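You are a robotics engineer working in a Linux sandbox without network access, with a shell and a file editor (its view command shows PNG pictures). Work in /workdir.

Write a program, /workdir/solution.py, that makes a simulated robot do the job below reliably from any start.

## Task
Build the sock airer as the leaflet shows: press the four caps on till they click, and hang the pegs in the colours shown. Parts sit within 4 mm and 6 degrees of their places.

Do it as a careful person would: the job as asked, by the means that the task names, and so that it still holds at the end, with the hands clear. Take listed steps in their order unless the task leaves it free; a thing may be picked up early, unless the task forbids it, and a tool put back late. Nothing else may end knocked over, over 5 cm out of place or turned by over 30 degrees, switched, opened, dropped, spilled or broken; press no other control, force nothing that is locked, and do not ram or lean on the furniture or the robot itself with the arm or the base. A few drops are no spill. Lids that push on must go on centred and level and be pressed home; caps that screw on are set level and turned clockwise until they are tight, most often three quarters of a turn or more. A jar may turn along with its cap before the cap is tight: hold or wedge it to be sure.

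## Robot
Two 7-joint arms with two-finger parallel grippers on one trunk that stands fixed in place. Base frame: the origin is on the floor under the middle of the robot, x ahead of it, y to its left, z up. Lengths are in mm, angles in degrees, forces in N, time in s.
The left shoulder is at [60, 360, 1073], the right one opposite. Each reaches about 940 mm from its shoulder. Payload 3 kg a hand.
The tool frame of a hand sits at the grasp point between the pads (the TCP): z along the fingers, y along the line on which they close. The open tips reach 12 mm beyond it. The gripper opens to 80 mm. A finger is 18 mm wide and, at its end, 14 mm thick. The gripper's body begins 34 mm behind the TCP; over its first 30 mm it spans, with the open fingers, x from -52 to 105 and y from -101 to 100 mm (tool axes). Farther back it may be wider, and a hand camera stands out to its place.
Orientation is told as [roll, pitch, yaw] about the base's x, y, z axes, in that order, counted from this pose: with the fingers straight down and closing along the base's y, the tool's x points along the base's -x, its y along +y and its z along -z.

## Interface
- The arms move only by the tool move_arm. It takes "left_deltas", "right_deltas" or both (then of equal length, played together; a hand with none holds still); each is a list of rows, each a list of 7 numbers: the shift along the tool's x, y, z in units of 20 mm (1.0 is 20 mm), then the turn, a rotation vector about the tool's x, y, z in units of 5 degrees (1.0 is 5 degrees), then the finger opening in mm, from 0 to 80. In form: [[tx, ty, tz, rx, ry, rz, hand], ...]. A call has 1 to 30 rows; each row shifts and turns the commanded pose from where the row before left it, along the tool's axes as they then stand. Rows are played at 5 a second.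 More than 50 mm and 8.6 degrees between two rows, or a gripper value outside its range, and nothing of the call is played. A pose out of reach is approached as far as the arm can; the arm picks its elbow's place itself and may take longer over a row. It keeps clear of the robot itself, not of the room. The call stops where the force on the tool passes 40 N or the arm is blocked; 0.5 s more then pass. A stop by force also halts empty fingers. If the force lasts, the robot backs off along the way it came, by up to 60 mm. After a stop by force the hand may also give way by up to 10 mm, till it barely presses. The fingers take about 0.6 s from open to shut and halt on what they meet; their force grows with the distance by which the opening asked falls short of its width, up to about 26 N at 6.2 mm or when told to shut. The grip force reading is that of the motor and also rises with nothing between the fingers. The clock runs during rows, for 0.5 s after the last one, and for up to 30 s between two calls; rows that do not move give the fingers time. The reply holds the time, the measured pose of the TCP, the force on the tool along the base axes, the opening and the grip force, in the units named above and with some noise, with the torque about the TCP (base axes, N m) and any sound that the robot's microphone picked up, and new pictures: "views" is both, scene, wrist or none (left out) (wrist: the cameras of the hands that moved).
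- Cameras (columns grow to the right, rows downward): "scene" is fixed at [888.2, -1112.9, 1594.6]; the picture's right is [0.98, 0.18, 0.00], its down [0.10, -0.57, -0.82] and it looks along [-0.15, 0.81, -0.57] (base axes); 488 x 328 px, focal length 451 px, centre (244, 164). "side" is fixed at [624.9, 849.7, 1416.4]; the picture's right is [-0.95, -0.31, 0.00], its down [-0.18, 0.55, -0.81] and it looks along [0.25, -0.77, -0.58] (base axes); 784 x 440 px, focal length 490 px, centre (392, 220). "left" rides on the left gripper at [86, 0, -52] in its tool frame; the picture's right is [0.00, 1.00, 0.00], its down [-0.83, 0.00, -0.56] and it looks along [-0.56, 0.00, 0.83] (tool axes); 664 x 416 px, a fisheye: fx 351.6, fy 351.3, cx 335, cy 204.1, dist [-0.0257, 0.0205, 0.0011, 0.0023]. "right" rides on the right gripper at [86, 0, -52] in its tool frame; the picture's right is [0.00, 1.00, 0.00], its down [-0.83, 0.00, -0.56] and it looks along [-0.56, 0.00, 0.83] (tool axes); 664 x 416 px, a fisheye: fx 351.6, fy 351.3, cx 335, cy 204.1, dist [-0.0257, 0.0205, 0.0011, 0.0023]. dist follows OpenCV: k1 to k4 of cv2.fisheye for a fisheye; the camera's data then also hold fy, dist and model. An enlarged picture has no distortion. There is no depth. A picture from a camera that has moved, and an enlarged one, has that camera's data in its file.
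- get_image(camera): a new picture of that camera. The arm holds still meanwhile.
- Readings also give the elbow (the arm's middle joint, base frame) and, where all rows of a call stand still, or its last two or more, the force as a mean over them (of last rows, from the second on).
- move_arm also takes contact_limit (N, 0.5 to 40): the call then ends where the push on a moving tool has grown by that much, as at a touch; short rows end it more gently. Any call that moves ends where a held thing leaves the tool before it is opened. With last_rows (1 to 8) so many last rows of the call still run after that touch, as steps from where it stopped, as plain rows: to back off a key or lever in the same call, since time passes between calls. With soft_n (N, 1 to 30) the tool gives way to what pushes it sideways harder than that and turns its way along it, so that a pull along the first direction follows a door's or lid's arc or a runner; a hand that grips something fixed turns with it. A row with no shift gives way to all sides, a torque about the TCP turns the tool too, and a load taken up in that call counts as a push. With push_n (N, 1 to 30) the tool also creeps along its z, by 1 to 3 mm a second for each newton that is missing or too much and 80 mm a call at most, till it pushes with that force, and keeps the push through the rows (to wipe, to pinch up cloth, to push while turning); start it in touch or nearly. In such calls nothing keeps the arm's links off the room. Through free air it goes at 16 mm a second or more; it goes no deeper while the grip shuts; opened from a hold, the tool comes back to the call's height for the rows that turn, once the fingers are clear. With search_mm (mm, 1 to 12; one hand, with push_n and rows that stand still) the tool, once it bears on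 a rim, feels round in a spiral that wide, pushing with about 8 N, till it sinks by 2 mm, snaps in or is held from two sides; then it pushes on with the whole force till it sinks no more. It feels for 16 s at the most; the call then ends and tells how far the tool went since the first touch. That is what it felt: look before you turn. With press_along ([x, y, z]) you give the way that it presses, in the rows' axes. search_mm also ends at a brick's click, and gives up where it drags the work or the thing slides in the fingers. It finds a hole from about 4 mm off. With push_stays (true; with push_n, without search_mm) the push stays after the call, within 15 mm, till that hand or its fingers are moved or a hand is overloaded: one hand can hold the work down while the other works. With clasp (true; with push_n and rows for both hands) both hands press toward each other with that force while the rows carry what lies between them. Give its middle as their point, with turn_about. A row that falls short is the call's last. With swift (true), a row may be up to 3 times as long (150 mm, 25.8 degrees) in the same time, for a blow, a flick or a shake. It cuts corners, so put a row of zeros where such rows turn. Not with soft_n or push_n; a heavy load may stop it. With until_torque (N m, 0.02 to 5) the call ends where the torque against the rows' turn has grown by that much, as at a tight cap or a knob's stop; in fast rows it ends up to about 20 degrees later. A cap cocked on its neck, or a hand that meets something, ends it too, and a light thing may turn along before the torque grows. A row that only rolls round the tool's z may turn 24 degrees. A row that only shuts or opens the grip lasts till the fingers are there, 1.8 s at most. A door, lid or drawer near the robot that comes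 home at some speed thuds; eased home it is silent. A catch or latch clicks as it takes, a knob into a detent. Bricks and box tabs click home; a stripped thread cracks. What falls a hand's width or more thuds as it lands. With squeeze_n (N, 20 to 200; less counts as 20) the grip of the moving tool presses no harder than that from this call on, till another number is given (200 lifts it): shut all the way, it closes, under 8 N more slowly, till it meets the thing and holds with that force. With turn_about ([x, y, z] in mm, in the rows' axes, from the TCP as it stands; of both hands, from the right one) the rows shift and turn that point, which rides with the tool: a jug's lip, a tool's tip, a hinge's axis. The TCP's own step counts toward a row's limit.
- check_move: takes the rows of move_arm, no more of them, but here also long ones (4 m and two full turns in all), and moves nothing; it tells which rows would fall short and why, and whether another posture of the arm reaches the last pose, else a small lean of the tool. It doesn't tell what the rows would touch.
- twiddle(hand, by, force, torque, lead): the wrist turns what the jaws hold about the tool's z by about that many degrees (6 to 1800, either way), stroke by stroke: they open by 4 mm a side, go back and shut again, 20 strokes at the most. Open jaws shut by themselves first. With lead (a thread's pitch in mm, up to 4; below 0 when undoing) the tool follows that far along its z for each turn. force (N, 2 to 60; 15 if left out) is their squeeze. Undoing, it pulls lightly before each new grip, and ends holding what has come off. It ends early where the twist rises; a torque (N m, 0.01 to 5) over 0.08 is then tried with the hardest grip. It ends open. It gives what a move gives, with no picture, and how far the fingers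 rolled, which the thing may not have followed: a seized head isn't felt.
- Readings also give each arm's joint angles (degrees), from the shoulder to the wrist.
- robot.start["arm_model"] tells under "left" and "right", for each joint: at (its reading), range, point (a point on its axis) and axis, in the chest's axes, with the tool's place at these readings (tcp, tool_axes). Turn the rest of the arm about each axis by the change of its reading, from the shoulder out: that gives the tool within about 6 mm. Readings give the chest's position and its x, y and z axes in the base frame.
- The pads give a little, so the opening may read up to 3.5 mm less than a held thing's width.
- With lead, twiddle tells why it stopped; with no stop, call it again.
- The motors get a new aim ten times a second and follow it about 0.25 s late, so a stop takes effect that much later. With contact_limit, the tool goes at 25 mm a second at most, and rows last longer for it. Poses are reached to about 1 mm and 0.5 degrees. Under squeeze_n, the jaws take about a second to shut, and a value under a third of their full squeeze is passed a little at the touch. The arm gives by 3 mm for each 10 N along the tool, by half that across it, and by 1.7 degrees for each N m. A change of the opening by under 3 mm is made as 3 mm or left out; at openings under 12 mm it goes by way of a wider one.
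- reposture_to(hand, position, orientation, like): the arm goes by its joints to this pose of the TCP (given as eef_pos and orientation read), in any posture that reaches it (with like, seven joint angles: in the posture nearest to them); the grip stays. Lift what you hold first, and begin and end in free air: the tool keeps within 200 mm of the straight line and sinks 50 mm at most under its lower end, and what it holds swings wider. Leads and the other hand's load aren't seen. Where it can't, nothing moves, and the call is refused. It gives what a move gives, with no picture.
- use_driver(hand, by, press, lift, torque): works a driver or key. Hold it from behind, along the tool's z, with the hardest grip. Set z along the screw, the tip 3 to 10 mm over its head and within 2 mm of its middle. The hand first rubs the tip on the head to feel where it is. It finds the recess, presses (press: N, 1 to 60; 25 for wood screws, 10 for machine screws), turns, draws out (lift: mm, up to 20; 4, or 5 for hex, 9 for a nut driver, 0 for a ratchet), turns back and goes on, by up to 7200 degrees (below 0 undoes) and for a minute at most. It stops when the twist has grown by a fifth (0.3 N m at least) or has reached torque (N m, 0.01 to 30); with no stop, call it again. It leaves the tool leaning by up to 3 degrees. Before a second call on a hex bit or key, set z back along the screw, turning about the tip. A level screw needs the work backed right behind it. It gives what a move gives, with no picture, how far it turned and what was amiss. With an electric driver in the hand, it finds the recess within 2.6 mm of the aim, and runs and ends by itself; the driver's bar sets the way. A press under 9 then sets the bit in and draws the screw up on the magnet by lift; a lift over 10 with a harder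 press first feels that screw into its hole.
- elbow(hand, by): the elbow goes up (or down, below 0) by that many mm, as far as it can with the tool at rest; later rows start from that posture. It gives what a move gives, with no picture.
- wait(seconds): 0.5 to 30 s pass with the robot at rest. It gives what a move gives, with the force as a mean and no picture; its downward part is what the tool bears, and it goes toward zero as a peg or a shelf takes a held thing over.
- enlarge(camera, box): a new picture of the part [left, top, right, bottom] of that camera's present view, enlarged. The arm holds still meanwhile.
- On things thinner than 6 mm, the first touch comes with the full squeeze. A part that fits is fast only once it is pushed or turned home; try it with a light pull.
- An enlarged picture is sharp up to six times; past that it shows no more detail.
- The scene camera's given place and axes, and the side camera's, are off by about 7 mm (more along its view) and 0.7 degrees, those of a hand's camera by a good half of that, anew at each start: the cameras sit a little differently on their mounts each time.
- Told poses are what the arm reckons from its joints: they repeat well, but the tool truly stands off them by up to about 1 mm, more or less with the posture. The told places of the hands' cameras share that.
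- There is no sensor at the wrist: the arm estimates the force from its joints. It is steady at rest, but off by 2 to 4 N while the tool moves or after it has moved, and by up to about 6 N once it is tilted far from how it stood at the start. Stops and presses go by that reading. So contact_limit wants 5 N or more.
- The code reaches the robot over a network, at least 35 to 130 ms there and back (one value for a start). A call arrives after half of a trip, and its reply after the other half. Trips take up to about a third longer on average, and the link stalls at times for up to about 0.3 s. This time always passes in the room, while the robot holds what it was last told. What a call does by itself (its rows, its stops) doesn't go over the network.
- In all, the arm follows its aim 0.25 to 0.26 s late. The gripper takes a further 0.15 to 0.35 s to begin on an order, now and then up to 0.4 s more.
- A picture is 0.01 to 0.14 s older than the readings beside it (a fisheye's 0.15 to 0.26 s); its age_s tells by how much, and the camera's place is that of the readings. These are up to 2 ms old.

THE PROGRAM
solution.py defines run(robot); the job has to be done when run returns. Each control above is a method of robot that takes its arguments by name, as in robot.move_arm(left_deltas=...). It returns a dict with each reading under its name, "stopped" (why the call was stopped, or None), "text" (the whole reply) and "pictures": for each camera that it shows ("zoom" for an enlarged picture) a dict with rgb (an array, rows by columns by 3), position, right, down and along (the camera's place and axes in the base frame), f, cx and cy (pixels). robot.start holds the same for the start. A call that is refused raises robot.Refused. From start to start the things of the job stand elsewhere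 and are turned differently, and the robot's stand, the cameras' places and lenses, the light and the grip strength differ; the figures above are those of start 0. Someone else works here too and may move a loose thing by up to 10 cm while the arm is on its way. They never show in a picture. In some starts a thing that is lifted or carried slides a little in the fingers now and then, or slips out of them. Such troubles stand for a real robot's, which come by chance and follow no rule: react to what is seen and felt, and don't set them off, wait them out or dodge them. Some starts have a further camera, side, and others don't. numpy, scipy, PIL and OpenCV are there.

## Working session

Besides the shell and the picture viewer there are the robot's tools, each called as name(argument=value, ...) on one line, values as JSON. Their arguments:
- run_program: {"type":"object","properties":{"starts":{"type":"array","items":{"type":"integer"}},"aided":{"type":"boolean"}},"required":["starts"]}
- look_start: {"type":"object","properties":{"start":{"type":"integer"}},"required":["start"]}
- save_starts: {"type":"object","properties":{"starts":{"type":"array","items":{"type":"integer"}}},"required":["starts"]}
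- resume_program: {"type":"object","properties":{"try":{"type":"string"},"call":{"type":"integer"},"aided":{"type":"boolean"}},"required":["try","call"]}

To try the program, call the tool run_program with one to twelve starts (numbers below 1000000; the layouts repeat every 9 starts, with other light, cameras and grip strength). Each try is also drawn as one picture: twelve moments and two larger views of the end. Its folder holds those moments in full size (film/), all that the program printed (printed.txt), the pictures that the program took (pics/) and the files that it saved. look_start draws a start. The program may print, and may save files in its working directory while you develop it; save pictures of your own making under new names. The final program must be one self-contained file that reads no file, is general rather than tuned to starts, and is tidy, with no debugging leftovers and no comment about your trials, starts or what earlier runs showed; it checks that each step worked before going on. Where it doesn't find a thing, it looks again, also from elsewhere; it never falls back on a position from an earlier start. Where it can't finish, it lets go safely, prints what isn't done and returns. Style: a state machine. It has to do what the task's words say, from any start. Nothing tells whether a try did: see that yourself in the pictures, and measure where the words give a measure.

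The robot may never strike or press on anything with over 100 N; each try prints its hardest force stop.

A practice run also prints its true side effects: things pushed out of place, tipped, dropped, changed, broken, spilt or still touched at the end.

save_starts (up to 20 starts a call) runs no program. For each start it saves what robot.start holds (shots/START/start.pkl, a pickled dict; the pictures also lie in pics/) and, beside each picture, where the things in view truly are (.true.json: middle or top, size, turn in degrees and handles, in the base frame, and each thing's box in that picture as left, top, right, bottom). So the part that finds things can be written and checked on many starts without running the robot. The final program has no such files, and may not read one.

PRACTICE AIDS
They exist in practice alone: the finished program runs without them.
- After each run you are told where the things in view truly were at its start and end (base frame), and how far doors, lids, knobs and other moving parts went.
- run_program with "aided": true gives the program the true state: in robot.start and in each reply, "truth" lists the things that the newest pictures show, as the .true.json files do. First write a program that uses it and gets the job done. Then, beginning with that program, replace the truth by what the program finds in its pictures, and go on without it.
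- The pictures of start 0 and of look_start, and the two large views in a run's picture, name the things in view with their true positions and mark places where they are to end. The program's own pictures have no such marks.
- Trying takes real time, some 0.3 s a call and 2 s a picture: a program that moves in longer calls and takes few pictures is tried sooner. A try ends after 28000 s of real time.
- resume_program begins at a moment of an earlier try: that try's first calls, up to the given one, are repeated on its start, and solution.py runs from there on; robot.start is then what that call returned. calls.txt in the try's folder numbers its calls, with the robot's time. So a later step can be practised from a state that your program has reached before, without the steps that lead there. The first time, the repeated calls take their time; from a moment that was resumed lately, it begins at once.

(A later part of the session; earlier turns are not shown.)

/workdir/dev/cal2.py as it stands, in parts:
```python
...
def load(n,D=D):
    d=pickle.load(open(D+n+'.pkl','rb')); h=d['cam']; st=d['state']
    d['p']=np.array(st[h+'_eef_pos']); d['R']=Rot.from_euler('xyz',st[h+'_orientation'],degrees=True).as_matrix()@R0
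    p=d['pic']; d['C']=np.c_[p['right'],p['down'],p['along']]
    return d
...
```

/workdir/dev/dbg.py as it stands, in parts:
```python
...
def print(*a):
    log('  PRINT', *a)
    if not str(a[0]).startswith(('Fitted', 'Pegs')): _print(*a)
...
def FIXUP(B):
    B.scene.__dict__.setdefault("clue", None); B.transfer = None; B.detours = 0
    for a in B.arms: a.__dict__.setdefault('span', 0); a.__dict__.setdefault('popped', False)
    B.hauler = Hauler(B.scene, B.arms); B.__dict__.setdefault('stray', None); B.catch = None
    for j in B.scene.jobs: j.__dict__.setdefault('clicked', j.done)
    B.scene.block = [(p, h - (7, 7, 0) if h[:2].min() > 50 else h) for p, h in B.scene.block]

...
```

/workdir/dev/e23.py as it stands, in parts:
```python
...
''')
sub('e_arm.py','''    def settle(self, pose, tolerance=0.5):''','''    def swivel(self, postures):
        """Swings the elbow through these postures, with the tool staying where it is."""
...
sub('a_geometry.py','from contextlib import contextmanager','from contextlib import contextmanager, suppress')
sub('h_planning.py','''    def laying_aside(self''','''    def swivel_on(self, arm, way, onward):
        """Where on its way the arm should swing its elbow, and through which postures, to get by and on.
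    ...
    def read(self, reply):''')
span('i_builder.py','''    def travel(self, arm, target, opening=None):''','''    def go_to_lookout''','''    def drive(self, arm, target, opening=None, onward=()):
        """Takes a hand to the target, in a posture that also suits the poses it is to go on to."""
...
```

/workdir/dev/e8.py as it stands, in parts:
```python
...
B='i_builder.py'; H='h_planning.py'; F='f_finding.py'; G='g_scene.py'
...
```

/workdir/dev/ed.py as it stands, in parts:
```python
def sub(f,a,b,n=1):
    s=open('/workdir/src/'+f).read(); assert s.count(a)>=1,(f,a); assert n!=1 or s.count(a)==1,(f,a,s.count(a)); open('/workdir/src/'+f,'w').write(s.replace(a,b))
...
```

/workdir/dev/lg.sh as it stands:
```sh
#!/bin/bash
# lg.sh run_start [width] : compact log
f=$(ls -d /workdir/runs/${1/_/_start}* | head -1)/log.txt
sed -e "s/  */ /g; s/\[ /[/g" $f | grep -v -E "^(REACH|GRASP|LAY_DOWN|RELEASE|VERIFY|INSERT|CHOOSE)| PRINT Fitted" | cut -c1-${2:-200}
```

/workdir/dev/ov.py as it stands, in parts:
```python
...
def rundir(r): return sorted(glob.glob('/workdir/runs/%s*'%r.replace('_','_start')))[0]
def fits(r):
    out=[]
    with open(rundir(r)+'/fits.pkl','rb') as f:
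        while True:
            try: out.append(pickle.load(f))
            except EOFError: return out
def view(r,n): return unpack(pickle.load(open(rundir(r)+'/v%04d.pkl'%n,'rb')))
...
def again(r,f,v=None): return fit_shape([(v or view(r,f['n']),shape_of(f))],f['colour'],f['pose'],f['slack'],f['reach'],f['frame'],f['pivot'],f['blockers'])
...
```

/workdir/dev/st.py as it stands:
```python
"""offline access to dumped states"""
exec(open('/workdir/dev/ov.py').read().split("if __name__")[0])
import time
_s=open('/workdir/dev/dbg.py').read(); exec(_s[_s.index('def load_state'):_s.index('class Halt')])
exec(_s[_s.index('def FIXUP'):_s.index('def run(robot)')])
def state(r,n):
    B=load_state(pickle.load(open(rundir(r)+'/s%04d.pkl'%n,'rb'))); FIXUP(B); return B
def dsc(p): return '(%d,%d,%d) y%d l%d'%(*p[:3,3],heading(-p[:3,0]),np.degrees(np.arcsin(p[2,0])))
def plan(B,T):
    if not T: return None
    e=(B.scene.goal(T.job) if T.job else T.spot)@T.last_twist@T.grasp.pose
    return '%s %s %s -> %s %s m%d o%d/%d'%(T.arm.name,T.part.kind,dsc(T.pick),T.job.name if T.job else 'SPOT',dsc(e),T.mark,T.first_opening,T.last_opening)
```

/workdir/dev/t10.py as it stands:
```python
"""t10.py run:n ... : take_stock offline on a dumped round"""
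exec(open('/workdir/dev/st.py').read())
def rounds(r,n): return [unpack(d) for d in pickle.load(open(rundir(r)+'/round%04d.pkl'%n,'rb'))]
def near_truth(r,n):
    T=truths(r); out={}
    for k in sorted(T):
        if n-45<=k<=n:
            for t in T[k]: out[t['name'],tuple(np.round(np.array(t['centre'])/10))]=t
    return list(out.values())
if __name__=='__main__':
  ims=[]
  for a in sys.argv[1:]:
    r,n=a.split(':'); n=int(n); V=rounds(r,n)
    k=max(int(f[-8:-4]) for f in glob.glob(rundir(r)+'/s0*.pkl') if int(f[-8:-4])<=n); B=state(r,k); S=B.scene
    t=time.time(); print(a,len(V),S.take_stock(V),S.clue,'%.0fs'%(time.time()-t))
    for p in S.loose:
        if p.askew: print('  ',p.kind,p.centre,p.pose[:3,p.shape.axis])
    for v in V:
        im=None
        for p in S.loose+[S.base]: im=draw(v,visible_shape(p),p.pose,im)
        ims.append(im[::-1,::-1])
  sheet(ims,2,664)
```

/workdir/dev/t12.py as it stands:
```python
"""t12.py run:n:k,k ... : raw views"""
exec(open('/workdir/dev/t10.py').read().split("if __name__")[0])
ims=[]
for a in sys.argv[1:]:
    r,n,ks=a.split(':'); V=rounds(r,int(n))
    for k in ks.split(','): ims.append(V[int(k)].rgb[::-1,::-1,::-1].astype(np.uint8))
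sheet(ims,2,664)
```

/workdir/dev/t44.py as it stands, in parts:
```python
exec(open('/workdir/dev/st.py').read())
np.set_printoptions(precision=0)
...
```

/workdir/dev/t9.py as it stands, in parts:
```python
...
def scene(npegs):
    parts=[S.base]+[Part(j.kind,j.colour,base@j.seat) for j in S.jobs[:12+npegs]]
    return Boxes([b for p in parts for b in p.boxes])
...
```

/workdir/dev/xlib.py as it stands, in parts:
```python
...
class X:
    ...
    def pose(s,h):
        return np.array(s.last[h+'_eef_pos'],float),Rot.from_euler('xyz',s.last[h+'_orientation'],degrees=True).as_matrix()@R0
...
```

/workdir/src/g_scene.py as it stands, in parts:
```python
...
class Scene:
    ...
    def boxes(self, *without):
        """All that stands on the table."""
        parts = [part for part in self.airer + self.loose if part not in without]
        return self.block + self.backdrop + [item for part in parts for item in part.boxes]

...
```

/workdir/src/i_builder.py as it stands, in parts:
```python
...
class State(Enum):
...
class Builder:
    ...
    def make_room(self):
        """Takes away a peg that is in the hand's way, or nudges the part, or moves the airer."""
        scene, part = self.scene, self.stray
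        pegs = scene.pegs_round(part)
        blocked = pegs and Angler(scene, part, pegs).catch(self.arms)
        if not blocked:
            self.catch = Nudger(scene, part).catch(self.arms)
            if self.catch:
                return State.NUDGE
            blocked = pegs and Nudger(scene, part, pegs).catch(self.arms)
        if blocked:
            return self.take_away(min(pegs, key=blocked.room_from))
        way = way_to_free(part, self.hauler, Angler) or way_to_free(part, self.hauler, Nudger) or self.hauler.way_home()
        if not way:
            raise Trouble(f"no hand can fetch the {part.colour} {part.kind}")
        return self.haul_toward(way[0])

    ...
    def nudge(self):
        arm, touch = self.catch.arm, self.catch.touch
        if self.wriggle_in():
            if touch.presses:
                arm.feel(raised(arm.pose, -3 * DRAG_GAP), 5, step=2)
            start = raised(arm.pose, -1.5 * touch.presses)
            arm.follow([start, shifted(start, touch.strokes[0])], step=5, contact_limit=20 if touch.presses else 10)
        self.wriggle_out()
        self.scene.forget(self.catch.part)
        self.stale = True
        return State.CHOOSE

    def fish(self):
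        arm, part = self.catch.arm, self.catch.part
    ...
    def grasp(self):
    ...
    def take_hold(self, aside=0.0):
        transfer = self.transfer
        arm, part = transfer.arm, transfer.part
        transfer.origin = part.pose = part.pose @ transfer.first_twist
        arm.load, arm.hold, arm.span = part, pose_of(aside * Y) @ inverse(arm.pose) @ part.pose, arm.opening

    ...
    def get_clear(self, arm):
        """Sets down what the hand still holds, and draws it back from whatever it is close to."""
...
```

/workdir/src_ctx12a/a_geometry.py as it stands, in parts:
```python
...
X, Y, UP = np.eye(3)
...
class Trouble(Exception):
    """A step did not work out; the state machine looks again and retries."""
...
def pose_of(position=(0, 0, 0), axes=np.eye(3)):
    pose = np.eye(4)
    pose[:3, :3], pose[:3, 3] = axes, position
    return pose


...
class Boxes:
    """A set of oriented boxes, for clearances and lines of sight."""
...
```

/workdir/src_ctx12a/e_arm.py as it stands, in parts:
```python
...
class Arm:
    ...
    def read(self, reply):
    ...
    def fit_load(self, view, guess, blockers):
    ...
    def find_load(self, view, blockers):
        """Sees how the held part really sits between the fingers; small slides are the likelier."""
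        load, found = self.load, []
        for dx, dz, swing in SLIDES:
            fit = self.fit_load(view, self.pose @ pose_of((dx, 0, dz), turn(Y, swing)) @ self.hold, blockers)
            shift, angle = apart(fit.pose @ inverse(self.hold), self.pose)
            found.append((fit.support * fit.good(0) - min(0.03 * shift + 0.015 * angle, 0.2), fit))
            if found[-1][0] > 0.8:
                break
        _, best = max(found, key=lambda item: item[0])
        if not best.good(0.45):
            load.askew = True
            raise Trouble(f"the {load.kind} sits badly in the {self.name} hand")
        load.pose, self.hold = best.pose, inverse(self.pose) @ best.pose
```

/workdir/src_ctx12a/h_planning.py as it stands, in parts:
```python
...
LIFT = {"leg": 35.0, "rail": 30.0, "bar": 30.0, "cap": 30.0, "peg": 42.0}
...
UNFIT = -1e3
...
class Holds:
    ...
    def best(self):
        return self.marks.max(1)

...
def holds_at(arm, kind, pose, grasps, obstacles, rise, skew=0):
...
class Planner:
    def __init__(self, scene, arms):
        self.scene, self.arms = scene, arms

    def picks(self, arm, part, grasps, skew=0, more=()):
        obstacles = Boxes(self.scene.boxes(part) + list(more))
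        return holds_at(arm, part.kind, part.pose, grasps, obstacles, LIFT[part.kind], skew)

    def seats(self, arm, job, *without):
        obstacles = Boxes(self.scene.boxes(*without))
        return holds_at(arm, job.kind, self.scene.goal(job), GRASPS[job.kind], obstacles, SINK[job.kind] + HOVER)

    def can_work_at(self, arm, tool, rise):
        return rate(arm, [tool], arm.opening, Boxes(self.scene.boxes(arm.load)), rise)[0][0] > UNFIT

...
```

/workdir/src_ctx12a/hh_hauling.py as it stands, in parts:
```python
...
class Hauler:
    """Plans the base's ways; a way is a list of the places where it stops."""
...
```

```bash
cd /workdir/dev; export OMP_NUM_THREADS=1; python3 - <<'E'
exec(open('ed.py').read())
sub('h_planning.py','''        self.scene, self.arms = scene, arms

    def picks(self, arm, part, grasps, skew=0, more=()):
        obstacles = Boxes(self.scene.boxes(part) + list(more))
        return holds_at(arm, part.kind, part.pose, grasps, obstacles, LIFT[part.kind], skew)
''','''        self.scene, self.arms = scene, arms
        self.failed_picks = []      # tool poses at which a grasp went wrong

    def picks(self, arm, part, grasps, skew=0, more=()):
        obstacles = Boxes(self.scene.boxes(part) + list(more))
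        holds = holds_at(arm, part.kind, part.pose, grasps, obstacles, LIFT[part.kind], skew)
        tools = part.pose @ holds.twists @ np.array([grasp.pose for grasp in grasps])[:, None]
        for failed in self.failed_picks:
            is_near = np.linalg.norm((tools - failed)[..., :3, 3], axis=-1) < 18
            holds.marks[is_near & (np.abs(tools[..., :3, 1] @ failed[:3, 1]) > 0.94)] = UNFIT
        return holds
''')
sub('i_builder.py','''        if not way:
            raise Trouble(f"no hand can fetch''','''        if not way:
            self.planner.failed_picks.clear()
            raise Trouble(f"no hand can fetch''')
sub('i_builder.py','''        transfer.origin = part.pose = part.pose @ transfer.first_twist
''','''        self.planner.failed_picks.clear()
        transfer.origin = part.pose = part.pose @ transfer.first_twist
''')
sub('i_builder.py','''        self.stale = True
        for arm in self.arms:
            self.get_clear(arm)
''','''        elif self.failed in (State.REACH, State.GRASP):
            self.planner.failed_picks.append(transfer.pick)
        self.stale = True
        for arm in self.arms:
            self.get_clear(arm)
''')
s=open('dbg.py').read()
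s=s.replace("    B.hauler = Hauler(B.scene, B.arms);","    B.planner.__dict__.setdefault('failed_picks', [])\n    B.hauler = Hauler(B.scene, B.arms);")
open('dbg.py','w').write(s)
E
cat dbg.py; ./lg.sh 033_401 220 | grep -n "TROUBLE\|DROP" | head
```

```text
# ---- development logging
import pickle, time, sys, base64
np.set_printoptions(precision=1, suppress=True, linewidth=200)
LOG = open('log.txt', 'w')
_print = print
def log(*a):
    _print(*a, file=LOG, flush=True)
def print(*a):
    log('  PRINT', *a)
    if not str(a[0]).startswith(('Fitted', 'Pegs')): _print(*a)
class Spy:
    def __init__(s, robot): s.r = robot; s.n = 0; s.t = 0; s.Refused = robot.Refused; s.start = robot.start; s.truth = []; s.state = ''; s.best = s.troubles = 0; s.told = set()
    def __getattr__(s, name):
        f = getattr(s.r, name)
        def call(**k):
            s.n += 1
            r = f(**k); s.t = r.get('time', s.t)
            if r.get('truth') and r.get('pictures'):
                s.truth = r['truth']
                with open('truth.pkl', 'ab') as out: pickle.dump((s.n, s.t, s.truth), out)
                B = getattr(s, 'B', None) if 'B' in s.__dict__ else None
                if B and B.scene.jobs and B.scene.base and s.state != 'look_round':
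                    for t in s.truth:
                        P = [p for p in B.scene.airer + B.scene.loose if p.kind in t['name'].split()[-1] and (p.kind != 'peg' or p.colour in t['name'])]
                        if P:
                            p = min(P, key=lambda p: np.linalg.norm(p.centre - t['centre'])); key = tuple(np.round(np.array(t['centre']) / 8))
                            if np.linalg.norm(p.centre - t['centre']) > (2.5 if any(a.load is p for a in B.arms) else 7) and key not in s.told:
                                s.told.add(key); log('   !! #%d' % s.n, t['name'], 'is at', t['centre'], 'model', p.centre, 'HELD' if any(a.load is p for a in B.arms) else '')
            if name == 'move_arm':
                h = 'left' if 'left_deltas' in k else 'right'
                extra = [l for l in r['text'].split('\n') if not l.startswith(('left_', 'right_', 'time', 'chest', 'left j', 'right j', 'stops so', 'truth'))]
                o = k.get('contact_limit', '')
                if o or r['stopped'] or r.get('heard') or r[h + '_grip_width'] < 1 or np.abs(np.array(k[h + '_deltas'])).max() == 0:
                    log('   #%d t=%.0f' % (s.n, s.t), h[0], o, r[h + '_eef_pos'], 'F', r[h + '_ft_force'], 'w', r[h + '_grip_width'], 'STOP' if 'as much as was asked' in str(r['stopped']) else 'STOPPED ' + r['stopped'][:150] if r['stopped'] else '', 'HEARD ' + r['heard'] if r.get('heard') else '')
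            return r
        return call
_fit = fit_shape
def shape_name(shape):
    return next((k for k, v in SHAPES.items() if v is shape), 'peg_above' if shape is PEG_ABOVE_BLOCK else 'other')
def pack(v):
    d = dict(v.__dict__); d['rgb'] = cv2.imencode('.png', v.rgb.astype(np.uint8))[1]; return d
def fit_shape(sights, colour, pose, slack, reach=5.0, frame=np.eye(3), pivot=None, blockers=()):
    f = _fit(sights, colour, pose, slack, reach, frame, pivot, blockers)
    SPY.best = max(SPY.best, f.support) if SPY.state == 'align' and frame[0, 0] != 1 else 0
    if SPY.state not in ('take_stock', 'look_round') and colour:
        v, shape = sights[0]; c = shape.centre if pivot is None else place(inverse(pose), pivot); kind = shape_name(shape)
        at = place(f.pose, shape.centre if kind != 'peg_above' else SHAPES['peg'].centre)
        T = [t for t in SPY.truth if kind[:3] in t['name'].split()[-1]]
        e = min((at - t['centre'] for t in T), key=np.linalg.norm, default=None)
        if not hasattr(v, 'number'):
            v.number = SPY.n; pickle.dump(pack(v), open('v%04d.pkl' % SPY.n, 'wb'))
        with open('fits.pkl', 'ab') as out:
            pickle.dump(dict(n=v.number, state=SPY.state, kind=kind, colour=colour, pose=pose, slack=slack, reach=reach, frame=frame, pivot=pivot, blockers=list(blockers), fit=(f.pose, f.support, f.seen)), out)
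        if not (SPY.state == 'align' and frame[0, 0] != 1): log('   fit #%d %s %.2f/%d e%.1f' % (v.number, kind, f.support, f.seen, f.firm[0]), 'moved', place(f.pose, c) - place(pose, c), Rotation.from_matrix(f.pose[:3, :3] @ pose[:3, :3].T).as_rotvec(degrees=True), '' if e is None or np.linalg.norm(e) > 30 else 'err %s' % e)
    return f
_find_load = Arm.find_load
def find_load(a, view, blockers):
    h = a.hold; n = SPY.fits = 0; t = time.process_time()
    _find_load(a, view, blockers)
    d = a.hold @ inverse(h); at = a.load.centre
    T = [t for t in SPY.truth if a.load.kind[:3] in t['name'].split()[-1]]
    e = min((at - t['centre'] for t in T), key=np.linalg.norm, default=None)
    log('   load #%d %s best %.2f' % (SPY.n, a.load.kind, SPY.best), 'slid', d[:3, 3], Rotation.from_matrix(d[:3, :3]).as_rotvec(degrees=True), '' if e is None or np.linalg.norm(e) > 30 else 'err %s' % e, 'cpu %.1f' % (time.process_time() - t))
    SPY.best = 0
Arm.find_load = find_load
def dump_state(B):
    keep = B.robot, B.views; B.robot = None; B.views = []
    for a in B.arms: a.robot = None
    def plain(o, memo):
        if id(o) in memo: return memo[id(o)]
        if isinstance(o, State): return {'__s': o.name}
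        if isinstance(o, (list, tuple)): return type(o)(plain(x, memo) for x in o)
        if type(o).__name__ in ('Builder', 'Arm', 'Kinematics', 'Scene', 'Part', 'Job', 'Transfer', 'Planner', 'Grasp', 'Haul', 'Hauler', 'Catch', 'Touches'):
            d = memo[id(o)] = {'__c': type(o).__name__}
            for k, v in o.__dict__.items(): d[k] = plain(v, memo)
            return d
        return o
    pickle.dump(plain(B, {}), open('s%04d.pkl' % SPY.n, 'wb'))
    B.robot, B.views = keep
    for a in B.arms: a.robot = B.robot
def load_state(data):
    def build(o, memo):
        if id(o) in memo: return memo[id(o)]
        if isinstance(o, (list, tuple)): return type(o)(build(x, memo) for x in o)
        if isinstance(o, dict) and '__s' in o: return State[o['__s']]
        if isinstance(o, dict) and '__c' in o:
            x = memo[id(o)] = object.__new__(globals()[o['__c']])
            for k, v in o.items():
                if k != '__c': x.__dict__[k] = build(v, memo)
            return x
        return o
    return build(data, {})
class Halt(BaseException): pass
def traced(name):
    f = getattr(Builder, name)
    def g(B):
        SPY.state = name; SPY.B = B; t = time.process_time()
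        if name in ('choose', 'recover', 'align', 'reach', 'retrieve'): dump_state(B)
        if name == 'choose' and sum(j.done for j in B.scene.jobs) >= STOP_AFTER: raise Halt
        if name == 'take_stock': pickle.dump([pack(v) for v in B.views], open('round%04d.pkl' % SPY.n, 'wb')); dump_state(B)
        log('%s #%d t=%.0f' % (name.upper(), SPY.n, SPY.t))
        try: r = f(B)
        except Trouble as e:
            log('  TROUBLE', e)
            SPY.troubles += 1
            if SPY.troubles >= STOP_SETBACKS: print('halt', name, e); raise Halt
            _print('#%d' % SPY.n, end=' ')
            raise
        if name == 'take_stock': log('  STOCK', dict(Counter(p.kind for p in B.scene.loose)), 'base', B.scene.base.pose[:2, 3], round(heading(B.scene.base.pose[:3, 0])), 'cpu %.0f' % (time.process_time() - t))
        if r.name == 'MOVE_BASE': log('  HAUL', B.haul.arm.name, B.scene.base.pose[:2, 3], round(heading(B.scene.base.pose[:3, 0])), '->', B.haul.site[:2, 3], round(heading(B.haul.site[:3, 0])), 'cpu %.0f' % (time.process_time() - t))
        if r.name in ('FISH', 'NUDGE'): C = B.catch; log('  WAY', C.arm.name, len(C.way_out), C.way_out[1][:3, 3], 'stroke', C.touch.strokes[0], 'out', C.way_out[-1][:3, 3], 'cost %.1f' % C.touch.costs[0], 'outcome', place(C.touch.outcomes[0], C.part.shape.centre), np.round(100 * C.touch.outcomes[0][:3, C.part.shape.axis]), 'cpu %.0f' % (time.process_time() - t))
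        if name in ('choose', 'retrieve', 'bring_home', 'make_room') and B.transfer and r.name in ('REACH', 'SIGHT_SEAT', 'FISH'):
            T = B.transfer; e = (B.scene.goal(T.job) if T.job else T.spot) @ T.last_twist @ T.grasp.pose
            d = lambda p: '(%d,%d) y%d l%d' % (*p[:2, 3], heading(-p[:3, 0]), np.degrees(np.arcsin(p[2, 0])))
            log('  PLAN %s %s %s -> %s %s m%d o%d/%d cpu %.0fs' % (T.arm.name, T.part.kind, d(T.pick), T.job.name if T.job else 'SPOT', d(e), T.mark, T.first_opening, T.last_opening, time.process_time() - t))
        return r
    setattr(Builder, name, g)
for _s in State:
    if _s is not State.DONE: traced(_s.name.lower())
STOP_AFTER, STOP_SETBACKS, RESUME = 99, 99, None
def FIXUP(B):
    B.scene.__dict__.setdefault("clue", None); B.transfer = None; B.detours = 0
    for a in B.arms: a.__dict__.setdefault('span', 0); a.__dict__.setdefault('popped', False)
    B.planner.__dict__.setdefault('failed_picks', [])
    B.hauler = Hauler(B.scene, B.arms); B.__dict__.setdefault('stray', None); B.catch = None
    for j in B.scene.jobs: j.__dict__.setdefault('clicked', j.done)
    B.scene.block = [(p, h - (7, 7, 0) if h[:2].min() > 50 else h) for p, h in B.scene.block]

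def run(robot):
    global SPY
    SPY = Spy(robot)
    try:
        if RESUME:
            B = load_state(pickle.loads(base64.b64decode(RESUME[1]))); B.robot = SPY; SPY.n = RESUME[0]
            for a in B.arms: a.robot = SPY
            B.setbacks = 0
            FIXUP(B)
            B.run(State[RESUME[2]])
        else:
            Builder(SPY).run()
    except Halt:
        print('halted at', SPY.n)
    except Exception:
        import traceback; log(traceback.format_exc()); _print('CRASH', traceback.format_exc()[-250:])
    import resource
    log('END t=%.0f calls %d cpu %.0f rss %d' % (SPY.t, SPY.n, time.process_time(), resource.getrusage(resource.RUSAGE_SELF).ru_maxrss / 1024))

_swivel = Arm.swivel
def swivel(a, postures):
    q, p, t = a.joints, a.pose, SPY.t
    _swivel(a, postures)
    log('  SWIVEL', a.name, len(postures), p[:3, 3], q.round(), '->', a.joints.round(), 'off %.0f' % np.abs(a.joints - postures[-1]).max(), 'moved %.1f %.1f' % apart(p, a.pose), 'dt %.1f' % (SPY.t - t))
Arm.swivel = swivel
# ---- drop injection
DROPS = None     # kind -> chance per carry
SKIP = ()        # kinds that are left where they fall
import zlib
_travel = Builder.travel
def travel(B, arm, target, opening=None, onward=()):
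    if DROPS and arm.load and SPY.state in ('align', 'lay_down') and apart(arm.pose, target)[0] > 60:
        if 'rng' not in SPY.__dict__: SPY.rng = np.random.default_rng(zlib.crc32(np.array(SPY.start['left_eef_pos']).tobytes()) + SEED); SPY.dropped = Counter()
        job = B.transfer.job
        if job and not SPY.dropped[job.name] and SPY.rng.random() < DROPS.get(arm.load.kind, 0):
            SPY.dropped[job.name] += 1
            for o in B.arms:
                if o is not arm: B.park(o)
            poses = [arm.pose] + paced([arm.pose] + B.planner.route(arm, target), ROW_SHIFT)
            k = int(len(poses) * SPY.rng.uniform(*DROP_SPAN)); rows = []
            for i, (a, b) in enumerate(zip(poses, poses[1:])):
                c = inverse(a) @ b
                rows.append([*c[:3, 3] / 20, *Rotation.from_matrix(c[:3, :3]).as_rotvec(degrees=True) / 5, 0 if i < k - 1 else arm.span + 14])
            rows = (rows + [[0] * 6 + [arm.span + 14]] * 3)[:k + 3]
            log('  DROP', job.name, 'row', k, 'of', len(poses), poses[min(k, len(poses) - 1)][:3, 3]); _print('drop', job.name, end='; ')
            load = arm.load; arm.load = None; arm.play(rows); arm.grip(0); arm.load = load; SPY.lost = job
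            SPY.troubles -= 1
            arm.check_load()
    return _travel(B, arm, target, opening, onward)
Builder.travel = travel
SEED, DROP_SPAN = 0, (0.1, 1.0)
_take_stock = Builder.take_stock
def take_stock(B):
    r = _take_stock(B)
    for p in B.scene.loose:
        if p.askew or p.kind in ('cap', 'peg') and not p.upright: log('  FALLEN', p.kind, p.colour, p.centre, 'axis', np.round(100 * p.pose[:3, p.shape.axis]), 'askew' * p.askew)
    job = SPY.__dict__.get('lost')
    if job and job.kind in SKIP:
        if B.searches < 2 and r is not State.CHOOSE or B.searches == 0 and len(B.views) == 4:
            B.searches = 1
            if len(B.views) == 4: return State.LOOK_CLOSER
        B.scene.jobs.remove(job); SPY.lost = None; B.stale, B.searches, B.setbacks = False, 0, 0
        B.scene.loose = [p for p in B.scene.loose if p.upright and not p.askew]
        return State.CHOOSE
    return r
Builder.take_stock = take_stock
71: DROP near right leg row 21 of 22 [614.8 -122. 876.6]
80: TROUBLE the left arm did not arrive: stopped in row 1 (left hand): the force on the tool passed its limit at 46 N (the readings are from after the stop); the commanded pose is now the measured one
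87: TROUBLE the base is not to be seen
92: TROUBLE the base is not to be seen
97: TROUBLE the base is not to be seen
102: TROUBLE the base is not to be seen
107: TROUBLE the base is not to be seen
112: TROUBLE the base is not to be seen
117: TROUBLE the base is not to be seen
122: TROUBLE the base is not to be seen
```

```bash
cd /workdir/dev; export OMP_NUM_THREADS=1; ./lg.sh 033_401 220 | sed -n 64,88p; cat ov.py | head -50
```

```text
 PLAN left leg (770,441) y-90 l39 -> near right leg (613,-121) y-89 l-49 m61 o28/28 cpu 1s
SIGHT_SEAT #106 t=203
 fit #108 base 0.90/236 e0.9 moved [1.1 -0.5 -0. ] [0. 0. 0.3] err [-0.4 -0.1 -0.1]
 fit #110 leg 0.99/197 e1.0 moved [0.4 -0.7 0. ] [0. 0. -0.4] err [0.4 0.3 0. ]
 #112 t=218 l 8.0 [770.4, 440.5, 757.0] F [-1.2, -1.6, 1.6] w 28.0 
 #113 t=219 l [770.4, 440.5, 756.9] F [-1.2, -1.6, 1.6] w 15.2 
ALIGN #114 t=221
 DROP near right leg row 21 of 22 [614.8 -122. 876.6]
 #116 t=227 l [614.4, -121.4, 875.8] F [3.8, -2.0, 0.5] w 15.2 
 !! #118 teal airer base is at [676.0, -3.0, 758.0] model [686.6 -2.1 757.9] 
 !! #118 white airer leg is at [612.0, -133.0, 856.0] model [613. -131.1 901.1] HELD
 load #118 leg best 0.88 slid [-0.2 -0.3 1.4] [0.5 -0.9 -0.4] cpu 0.2
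 fit #118 base 0.47/139 e0.6 moved [-5.1 -4.3 0. ] [-0. -0. 2.] err [1.1 -1. -0.1]
 load #120 leg best 0.88 slid [-0.5 -0. -0.5] [0.1 0. -0.1] cpu 0.2
 fit #120 base 0.47/153 e0.7 moved [0.2 -3.9 -0. ] [-0. -0. 1.8] err [1.6 -0.9 -0. ]
 #123 t=234 l [612.1, -120.8, 871.8] F [1.5, 1.0, -1.7] w 15.2 STOPPED stopped in row 1 (left hand): the force on the tool passed its limit at 46 N (the readings are from after the stop); the commanded pose is now the me
 TROUBLE the left arm did not arrive: stopped in row 1 (left hand): the force on the tool passed its limit at 46 N (the readings are from after the stop); the commanded pose is now the measured one
 PRINT Setback in INSERT: the left arm did not arrive: stopped in row 1 (left hand): the force on the tool passed its limit at 46 N (the readings are from after the stop); the commanded pose is now the measured one
RECOVER #123 t=234
 SWIVEL left 3 [642.2 -75.1 878.3] [20. 40. 15. 98. 61. 31. -120.] -> [-7. 51. 47. 103. 19. 18. -97.] off 2 moved 0.5 0.2 dt 3.4
 #129 t=247 l 8.0 [787.5, 376.2, 768.6] F [2.8, -1.4, 2.8] w 15.2 STOP 
LOOK_ROUND #131 t=251
TAKE_STOCK #142 t=273
 TROUBLE the base is not to be seen
 PRINT Setback in TAKE_STOCK: the base is not to be seen
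"""ov.py run cols width n... : overlays of the fits in these pictures"""
exec(open('/workdir/dev/vt.py').read())
import glob
def unpack(d):
    v=object.__new__(View); v.__dict__.update(d); v.rgb=cv2.imdecode(d['rgb'],1).astype(np.float32); return v
def rundir(r): return sorted(glob.glob('/workdir/runs/%s*'%r.replace('_','_start')))[0]
def fits(r):
    out=[]
    with open(rundir(r)+'/fits.pkl','rb') as f:
        while True:
            try: out.append(pickle.load(f))
            except EOFError: return out
def view(r,n): return unpack(pickle.load(open(rundir(r)+'/v%04d.pkl'%n,'rb')))
def truths(r):
    out={}
    with open(rundir(r)+'/truth.pkl','rb') as f:
        while True:
            try: n,t,T=pickle.load(f); out[n]=T
            except EOFError: return out
def shape_of(f): return SHAPES.get(f['kind'],PEG_ABOVE_BLOCK)
def again(r,f,v=None): return fit_shape([(v or view(r,f['n']),shape_of(f))],f['colour'],f['pose'],f['slack'],f['reach'],f['frame'],f['pivot'],f['blockers'])
def overlay(r,n,k=2):
    v=view(r,n); im=None; best={}
    for f in fits(r):
        if f['n']==n and f['fit'][1]>=best.get(f['kind'],{'fit':(0,-1)})['fit'][1]: best[f['kind']]=f
    for f in best.values(): im=draw(v,shape_of(f),f['fit'][0],im,f['blockers'],k=k)
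    im=im[::-1,::-1].copy(); cv2.putText(im,'%d %s '%(n,f['state'])+' '.join('%s %.2f'%(a,f['fit'][1]) for a,f in best.items()),(10,40),0,1.3,(0,255,0),2)
    return im
if __name__=='__main__':
    sheet([overlay(sys.argv[1],int(n)) for n in sys.argv[4:]],int(sys.argv[2]),int(sys.argv[3]))
```

```bash
cd /workdir/dev; export OMP_NUM_THREADS=1; cat > t47.py <<'E'
exec(open('/workdir/dev/st.py').read())
import os
for kind in sys.argv[2:]:
  R=[]
  for d in sorted(glob.glob('/workdir/runs/%s_start*'%sys.argv[1])):
    r=os.path.basename(d).replace('_start','_'); best={}
    for f in fits(r):
        if f['state']=='align' and f['kind']==kind and f['frame'][0,0]!=1 and f['fit'][1]>best.get(f['n'],{'fit':(0,0)})['fit'][1]: best[f['n']]=f
    for n,f in best.items():
        g=again(r,f); R.append((g.firm[0],g.firm[2],g.firm[4],g.support,g.seen,r,n))
  print(kind,len(R))
  for x in sorted(R)[:8]: print('  %.2f %.2f %.2f  s%.2f/%d %s %d'%x)
E
python3 t47.py '03[03]' leg rail bar
```

```text
leg 150
  0.05 0.93 0.04  s0.88/152 033_401 120
  0.09 0.94 0.08  s0.88/152 033_401 118
  0.37 0.20 0.37  s0.93/137 030_304 108
  0.46 0.87 0.46  s0.94/132 030_305 83
  0.69 0.88 0.68  s0.95/132 030_305 85
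  0.70 0.56 0.68  s0.82/136 030_311 198
  0.78 0.91 0.77  s0.96/131 033_400 85
  0.79 0.96 0.76  s0.79/135 030_311 200
rail 47
  0.37 0.80 0.98  s0.86/241 030_301 259
  0.37 0.83 0.99  s0.80/242 030_300 214
  0.40 0.88 0.97  s0.90/231 030_306 317
  0.41 0.92 0.99  s0.87/236 030_309 234
  0.42 0.88 0.97  s0.87/236 030_307 211
  0.46 0.73 0.99  s0.86/255 033_407 238
  0.46 0.85 0.99  s0.86/242 030_300 216
  0.53 0.95 0.75  s0.86/244 033_410 278
bar 57
  0.27 0.98 0.69  s0.75/386 030_307 258
  0.27 1.00 1.00  s0.79/395 033_410 324
  0.27 0.99 0.73  s0.76/387 030_307 256
  0.28 1.00 0.96  s0.79/401 033_404 246
  0.28 0.99 0.96  s0.78/410 030_310 277
  0.29 1.00 1.00  s0.80/407 030_310 302
  0.29 1.00 1.00  s0.80/406 030_310 300
  0.30 0.99 0.78  s0.80/393 030_304 296
```

```bash
cd /workdir/dev; export OMP_NUM_THREADS=1; python3 - <<'E'
exec(open('ed.py').read())
sub('e_arm.py','''        _, best = max(found, key=lambda item: item[0])
''','''        _, best = max(found, key=lambda item: item[0])
        if load.kind == "leg" and best.firm[0] < 0.2:       # its foot does not show: it may have dropped into the socket
            fits = {by: self.fit_load(view, best.pose @ pose_of(-by * UP), blockers) for by in range(-24, 49, 6)}
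            best = fits[max(fits, key=lambda by: fits[by].support + by / 1000)]
''')
E
python3 ld.py; cat > t48.py <<'E'
exec(open('/workdir/dev/st.py').read())
for r,s,n in (('033_401',114,118),('030_304',0,108),('030_305',0,83)):
    k=max(int(f[-8:-4]) for f in glob.glob(rundir(r)+'/s0*.pkl') if int(f[-8:-4])<=n)
    B=state(r,k); a=[a for a in B.arms if a.load][0]
    f=[f for f in fits(r) if f['n']==n and f['kind']=='leg'][0]
    a.pose=pose_of(f['pivot'],f['frame']); v=view(r,n)
    g=a.fit_load(v,f['pose'],f['blockers'])
    print(r,[(by,round(h.support,2),round(h.firm[0],2)) for by in range(-24,49,6) for h in [a.fit_load(v,g.pose@pose_of(-by*UP),f['blockers'])]])
    a.find_load(v,f['blockers']); print(a.load.centre)
E
python3 t48.py; ./lg.sh 033_406 220 | grep -n "TROUBLE\|DROP" | head -8
```

```text
033_401 [(-24, np.float64(0.84), np.float64(0.06)), (-18, np.float64(0.86), np.float64(0.03)), (-12, np.float64(0.85), np.float64(0.03)), (-6, np.float64(0.87), np.float64(0.04)), (0, np.float64(0.88), np.float64(0.09)), (6, np.float64(0.96), np.float64(0.95)), (12, np.float64(0.98), np.float64(0.95)), (18, np.float64(0.95), np.float64(0.12)), (24, np.float64(0.97), np.float64(1.0)), (30, np.float64(0.96), np.float64(0.99)), (36, np.float64(0.95), np.float64(0.98)), (42, np.float64(0.97), np.float64(1.0)), (48, np.float64(0.97), np.float64(1.0))]
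[ 612.2  -132.09  868.57]
030_304 [(-24, np.float64(0.88), np.float64(0.03)), (-18, np.float64(0.88), np.float64(0.03)), (-12, np.float64(0.88), np.float64(0.03)), (-6, np.float64(0.94), np.float64(0.4)), (0, np.float64(0.93), np.float64(0.32)), (6, np.float64(0.94), np.float64(0.88)), (12, np.float64(0.8), np.float64(0.0)), (18, np.float64(0.82), np.float64(0.03)), (24, np.float64(0.78), np.float64(0.01)), (30, np.float64(0.77), np.float64(0.06)), (36, np.float64(0.78), np.float64(0.98)), (42, np.float64(0.8), np.float64(0.97)), (48, np.float64(0.8), np.float64(0.92))]
[ 756.98 -128.01  900.04]
030_305 [(-24, np.float64(0.86), np.float64(0.04)), (-18, np.float64(0.88), np.float64(0.02)), (-12, np.float64(0.89), np.float64(0.03)), (-6, np.float64(0.94), np.float64(0.46)), (0, np.float64(0.94), np.float64(0.46)), (6, np.float64(0.89), np.float64(0.87)), (12, np.float64(0.88), np.float64(0.83)), (18, np.float64(0.76), np.float64(0.01)), (24, np.float64(0.78), np.float64(0.03)), (30, np.float64(0.78), np.float64(1.0)), (36, np.float64(0.78), np.float64(0.99)), (42, np.float64(0.8), np.float64(0.97)), (48, np.float64(0.82), np.float64(0.94))]
[ 757.78 -124.04  902.75]
134: DROP left rail row 12 of 17 [684.7 165.2 1063.6]
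136: TROUBLE the rail has slipped from the left hand
142: TROUBLE the left rail is not in its place
168: TROUBLE the near left leg is not where it was
178: TROUBLE the near left leg is not where it was
188: TROUBLE the near left leg is not where it was
198: TROUBLE the near left leg is not where it was
208: TROUBLE the near left leg is not where it was
```

```bash
cd /workdir/dev; export OMP_NUM_THREADS=1; ./lg.sh 033_406 200 | sed -n 132,180p; python3 t12.py 033_406:$(ls ../runs/033_start406/round*.pkl | sed -n 2p | sed 's/.*round0*//; s/.pkl//'):2,3; ls ../runs/033_start406/round*.pkl | head -5
```

```text
 #244 t=412 l [624.9, 285.0, 754.1] F [2.0, 1.8, -1.2] w 21.1 
ALIGN #245 t=414
 DROP left rail row 12 of 17 [684.7 165.2 1063.6]
 #247 t=419 l [690.0, 135.4, 996.5] F [1.3, 2.2, 0.7] w 0.0 
 TROUBLE the rail has slipped from the left hand
 PRINT Setback in ALIGN: the rail has slipped from the left hand
RECOVER #247 t=419
 !! #250 grey end rail is at [690.0, 154.0, 914.0] model [689.7 134. 926. ] 
 fit #250 rail 0.13/262 e0.0 moved [1.7 -1.5 -0.2] [-0. -0.4 -1. ] err [1.4 -21.6 11.8]
 fit #252 rail 0.10/265 e0.6 moved [2.9 3.6 -0.5] [-0. -0.5 1.2] err [2.5 -16.4 11.5]
 TROUBLE the left rail is not in its place
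 PRINT Setback in VERIFY: the left rail is not in its place
RECOVER #252 t=424
LOOK_ROUND #252 t=424
TAKE_STOCK #262 t=445
 STOCK {'peg': 8, 'cap': 4, 'rail': 1, 'bar': 2} base [688.2 4.7] 0 cpu 15
 FALLEN rail grey [689.7 154.6 914.4] axis [95. 25. -18.] askew
LOOK_CLOSER #262 t=445
TAKE_STOCK #268 t=471
 STOCK {'peg': 8, 'cap': 4, 'rail': 1, 'bar': 2} base [688.5 5.3] 0 cpu 22
 FALLEN rail grey [689.8 154.6 913.6] axis [95. 25. -18.] askew
RETRIEVE #268 t=471
 PLAN left rail (691,154) y-164 l-10 -> SPOT (700,279) y150 l0 m61 o34/34 cpu 1s
 fit #270 rail 0.94/344 e1.0 moved [0.2 0.2 1.2] [1.3 0.2 -0.2] err [0. 0.8 0.8]
 #272 t=503 l 8.0 [691.5, 155.6, 921.8] F [0.9, 0.8, -0.2] w 34.0 
 #275 t=506 l [691.6, 155.2, 922.5] F [-0.1, 3.1, 0.3] w 21.1 
 #278 t=512 l 8.0 [700.9, 280.5, 761.1] F [0.5, 0.6, 3.5] w 21.3 STOP 
LOOK_ROUND #280 t=515
TAKE_STOCK #291 t=537
 STOCK {'peg': 8, 'cap': 4, 'rail': 1, 'bar': 2} base [687. 0.5] 1 cpu 13
 PLAN left rail (703,281) y-30 l0 -> left rail (684,127) y0 l0 m62 o34/34 cpu 0s
SIGHT_SEAT #291 t=537
 !! #293 white airer leg is at [632.0, 229.0, 765.0] model [611.9 126.8 852. ] 
 !! #293 grey end rail is at [701.0, 281.0, 755.0] model [703.4 281.7 746. ] 
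 fit #293 leg 0.98/100 e0.9 moved [1.7 1.7 0. ] [-0. 1.6 0.5] err [-1.2 0.8 0. ]
 fit #295 leg 0.01/70 e0.0 moved [-0.2 -0.5 -0. ] [-0.1 0. -0. ] 
 TROUBLE the near left leg is not where it was
 PRINT Setback in SIGHT_SEAT: the near left leg is not where it was
RECOVER #295 t=556
LOOK_ROUND #295 t=556
TAKE_STOCK #305 t=574
 STOCK {'peg': 8, 'cap': 4, 'rail': 1, 'bar': 2} base [687.6 0.8] 1 cpu 18
 PLAN left rail (703,281) y-30 l0 -> left rail (685,129) y1 l0 m62 o34/34 cpu 0s
SIGHT_SEAT #305 t=574
 fit #307 leg 0.99/101 e0.9 moved [-0.6 -0. 0. ] [0. -0. 0.4] err [-1. 1. 0.]
 fit #309 leg 0.01/70 e0.0 moved [-0.3 -0.8 0. ] [-0.1 0. -0. ] 
 TROUBLE the near left leg is not where it was
 PRINT Setback in SIGHT_SEAT: the near left leg is not where it was
RECOVER #309 t=597
../runs/033_start406/round0020.pkl
../runs/033_start406/round0262.pkl
../runs/033_start406/round0268.pkl
../runs/033_start406/round0291.pkl
../runs/033_start406/round0305.pkl
```

View /workdir/view/a.png

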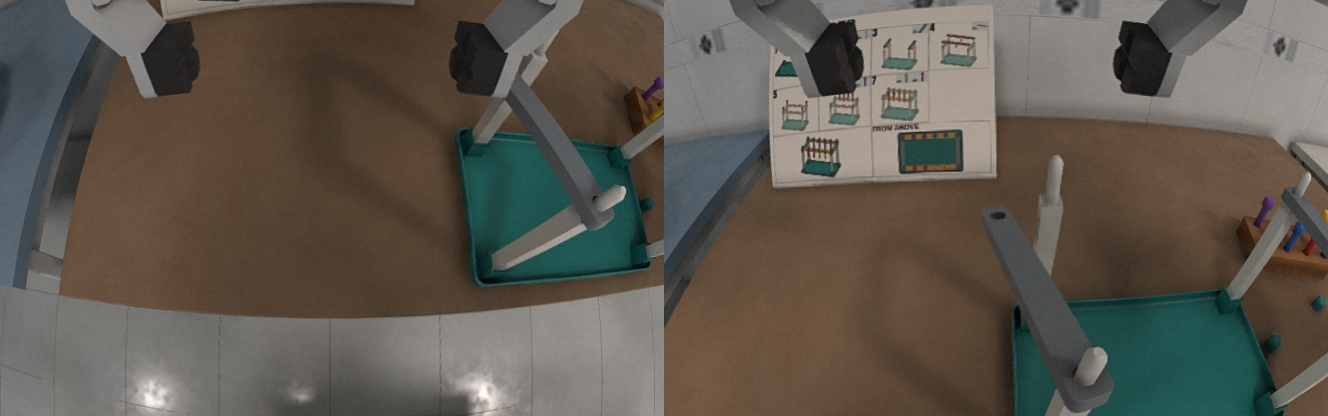

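```bash
cd /workdir/dev; export OMP_NUM_THREADS=1; ./lg.sh 033_400 190 > /tmp/l.txt; grep -n "TROUBLE\|DROP" /tmp/l.txt | head -20; a=$(grep -n "DROP.*cap" /tmp/l.txt | head -1 | cut -d: -f1); sed -n "$a,+85p" /tmp/l.txt | grep -v "PRINT Setback"
```

```text
54: DROP near right leg row 16 of 19 [612.3 -121.7 906.5]
56: TROUBLE the leg has slipped from the left hand
62: TROUBLE the near right leg is not in its place
245: DROP near left cap row 6 of 17 [678.2 -183.4 974.7]
248: TROUBLE the cap has slipped from the right hand
354: TROUBLE the cap does not go in
362: TROUBLE no hand can move the base
405: TROUBLE the near bar is not where it was
413: TROUBLE no hand can move the base
456: TROUBLE the near bar is not where it was
464: TROUBLE no hand can move the base
505: DROP near right cap row 11 of 24 [566.2 -80.7 1048.2]
508: TROUBLE the cap has slipped from the right hand
527: TROUBLE there is no part for the near right cap
546: TROUBLE there is no part for the near right cap
599: DROP red peg 1 of the near bar row 13 of 16 [647.5 55. 1064.2]
602: TROUBLE the peg has slipped from the right hand
608: TROUBLE the red peg 1 of the near bar is not in its place
639: TROUBLE the near bar is not where it was
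648: TROUBLE no hand can move the base
 DROP near left cap row 6 of 17 [678.2 -183.4 974.7]
 #399 t=749 r [680.4, -69.6, 1013.1] F [0.8, 1.4, 2.3] w 32.3 HEARD thud
 #400 t=750 r [680.1, -69.8, 1013.1] F [0.5, 1.7, 1.5] w 0.0 
 TROUBLE the cap has slipped from the right hand
RECOVER #400 t=750
LOOK_ROUND #401 t=751
TAKE_STOCK #411 t=772
 STOCK {'peg': 8, 'cap': 2} base [682. -9.3] 0 cpu 5
 PLAN right cap (636,-213) y120 l-19 -> near left cap (610,118) y105 l-20 m59 o32/32 cpu 1s
 fit #414 cap 0.55/49 e0.4 moved [2.1 -0.2 -0. ] [0. 0. 0.] 
 fit #414 cap 0.55/49 e0.6 moved [2.1 -0.2 -0. ] [0. 0. 0.] 
 fit #414 cap 0.40/80 e0.5 moved [1.5 -4.5 -0. ] [0. 0. -3.5] 
 fit #414 cap 0.31/48 e0.3 moved [3.6 -4.7 0. ] [-0. 0. 1.8] 
 fit #414 cap 0.46/54 e0.8 moved [0.4 -3.2 -0. ] [0. -0. 3.1] 
 fit #414 cap 0.89/53 e0.9 moved [0.6 -3.4 0. ] [-0. -0. 1.7] 
 fit #414 cap 0.89/53 e0.9 moved [0.7 -3.3 -0. ] [-0. -0. -25.6] 
 fit #414 cap 0.35/49 e0.2 moved [5. -8.2 -0. ] [0. 0. -3.7] 
 fit #414 cap 0.46/52 e0.6 moved [-0.4 1.1 0. ] [0. 0. 1.] 
 fit #414 cap 0.33/51 e0.4 moved [0.9 0.5 0. ] [0. -0. 5.2] 
 fit #414 cap 0.73/82 e0.7 moved [0.5 0.1 0. ] [-0. 0. 30.2] 
 fit #414 cap 0.73/81 e0.7 moved [0.5 0.1 0. ] [-0. 0. 0.9] 
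 fit #414 cap 0.43/81 e0.3 moved [0.1 1.4 -0. ] [-0. -0. -20.5] 
 fit #414 cap 0.23/82 e0.1 moved [-0.9 -2.3 -0. ] [-0. -0. 0.9] 
 fit #414 cap 0.22/82 e0.2 moved [-0.9 -2.3 0. ] [-0. 0. -0.] 
 PLAN right cap (669,-229) y135 l-9 -> near left cap (610,118) y135 l-9 m47 o32/32 cpu 1s
 fit #416 cap 0.92/52 e0.9 moved [-0.9 0.7 0. ] [-0. -0. 0.] 
 fit #416 cap 0.92/52 e0.9 moved [-0.9 0.7 0. ] [-0. -0. 0.] 
 fit #416 cap 0.36/81 e0.3 moved [-1.4 2.8 -0. ] [-0. -0. -2.6] 
 fit #416 cap 0.40/53 e0.5 moved [2.4 -3.7 -0. ] [0. -0. 7.8] 
 fit #416 cap 0.28/53 e0.2 moved [2.5 -3.5 0. ] [-0. 0. -5.5] 
 fit #416 cap 0.26/53 e0.2 moved [3.7 -0.6 -0. ] [-0. 0. 0.1] 
 fit #416 cap 0.71/52 e0.9 moved [1.4 -1.7 -0. ] [-0. -0. 12.5] 
 fit #416 cap 0.79/52 e0.9 moved [1.7 -1.3 0. ] [0. 0. -7.2] 
 fit #416 cap 0.28/53 e0.4 moved [1.4 -2.9 -0. ] [0. -0. 0.] 
 fit #416 cap 0.31/52 e0.5 moved [1.8 -0.6 -0. ] [0. -0. 17.9] 
 fit #416 cap 0.33/52 e0.5 moved [2.2 -1.6 0. ] [-0. 0. -6.5] 
 fit #416 cap 0.31/81 e0.3 moved [-2.6 0.6 0. ] [0. -0. 1.7] 
 fit #416 cap 0.47/81 e0.5 moved [-0.6 0.6 0. ] [0. 0. 10.8] 
 fit #416 cap 0.40/81 e0.4 moved [-0.6 0.5 0. ] [0. 0. -7.7] 
 fit #416 cap 0.45/82 e0.4 moved [1.3 -1.6 -0. ] [0. -0. 0.] 
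 fit #416 cap 0.79/29 e0.6 moved [-0. 0.9 -0. ] [-0. 0. -0.5] 
 #421 t=798 r 8.0 [668.9, -228.0, 755.9] F [-0.2, 0.2, 1.9] w 32.3 
 #424 t=801 r [669.3, -228.7, 756.1] F [0.3, 0.4, 2.0] w 18.6 
ALIGN #425 t=802
 !! #427 teal airer base is at [703.0, 5.0, 758.0] model [682. -9.3 757.9] 
 !! #427 white airer leg is at [648.0, -132.0, 852.0] model [611.5 -136.8 852. ] 
 !! #427 white airer leg is at [757.0, 142.0, 852.0] model [756.2 120.4 852. ] 
 !! #427 white airer leg is at [793.0, -111.0, 852.0] model [757. -135.9 852. ] 
 !! #427 grey end rail is at [685.0, 132.0, 926.0] model [683.7 119.4 926. ] 
 !! #427 wooden peg bar is at [775.0, 15.0, 938.0] model [757. -7.1 938. ] 
 !! #427 grey end rail is at [721.0, -122.0, 926.0] model [684.8 -136.8 926. ] 
 !! #427 wooden peg bar is at [631.0, -5.0, 938.0] model [611.3 -9.1 938. ] 
 load #427 cap best 1.00 slid [0.6 0.1 -0.7] [-0.1 -1.2 -0. ] cpu 0.1
 fit #427 bar 0.80/304 e0.9 moved [2.3 3.3 0. ] [-0. 0. 7.4] err [-0.9 0.4 0. ]
 load #429 cap best 0.97 slid [-0.2 -0. 0.1] [0. -0.4 -0. ] cpu 0.0
 fit #429 bar 0.84/322 e0.9 moved [-0. -0.2 0. ] [-0. 0. 0.1] err [-0.7 0.3 0. ]
 #434 t=814 r 12 [613.3, 123.0, 961.5] F [1.8, 2.2, 6.1] w 18.6 
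PRESS #434 t=814
 #435 t=816 r 13 [613.5, 122.6, 960.3] F [1.6, 3.0, 2.0] w 18.6 STOP HEARD snap
 fit #438 cap 1.00/52 e1.0 moved [0. -0. 1.] [-0.2 0.1 0. ] 
 PLAN right cap (637,-224) y91 l-29 -> near right cap (640,-130) y172 l59 m53 o32/32 cpu 1s
 fit #440 cap 0.96/46 e1.0 moved [0.1 -1.4 0. ] [0. -0. -1.4] 
 fit #440 cap 0.49/49 e0.4 moved [-0.2 2.8 0. ] [-0. -0. -0.] 
 fit #440 cap 0.32/50 e0.4 moved [1. -3.2 0. ] [-0. -0. -4.4] 
 fit #440 cap 0.33/52 e0.5 moved [2. -4.2 0. ] [-0. 0. 3.9] 
 fit #440 cap 0.47/49 e0.8 moved [1.3 -2.6 -0. ] [0. -0. 4.3] 
 fit #440 cap 0.93/46 e1.0 moved [0.1 -1.9 -0. ] [0. -0. 0.2] 
 fit #440 cap 0.45/49 e0.8 moved [-1.2 -2.7 -0. ] [0. 0. -3.8] 
 fit #440 cap 0.35/52 e0.5 moved [-1.6 -3.6 -0. ] [-0. -0. -1.3] 
 fit #440 cap 0.38/50 e0.6 moved [-0.5 -1.3 -0. ] [-0. -0. 6.6] 
 fit #440 cap 0.28/79 e0.3 moved [2.1 0.7 0. ] [-0. 0. 3.4] 
 fit #440 cap 0.76/75 e0.7 moved [0.2 2.3 0. ] [-0. -0. 29.7] 
 fit #440 cap 0.75/75 e0.7 moved [0.1 2.3 0. ] [-0. -0. 0.3] 
 fit #440 cap 0.52/77 e0.7 moved [-2.1 1.7 -0. ] [0. 0. -11.9] 
 fit #440 cap 0.21/80 e0.2 moved [-3.7 -0.9 0. ] [-0. -0. -5.1] 
 fit #440 cap 0.37/79 e0.4 moved [0.1 -0.4 -0. ] [-0. 0. -0.] 
 #442 t=828 r 8.0 [637.3, -225.0, 756.5] F [2.9, 3.7, 2.8] w 32.6 
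 #446 t=832 r [636.8, -225.3, 757.1] F [2.4, 3.6, 1.1] w 17.9 
ALIGN #447 t=833
 load #449 cap best 0.97 slid [0.2 0.4 -1.4] [-0.1 0.3 0. ] cpu 0.0
 fit #449 bar 1.00/169 e1.0 moved [0.7 0.3 0. ] [0. 0. 0.2] err [0.7 0.5 0. ]
 #454 t=843 r 12 [642.4, -130.9, 980.5] F [2.0, 2.9, 4.1] w 17.9 STOP 
 #455 t=844 r 12 [641.9, -130.7, 980.4] F [2.0, 2.5, 3.8] w 17.9 STOP 
 #456 t=846 r 16 [643.2, -131.1, 980.4] F [0.2, 2.2, 4.9] w 17.9 STOP 
ALIGN #457 t=847
```

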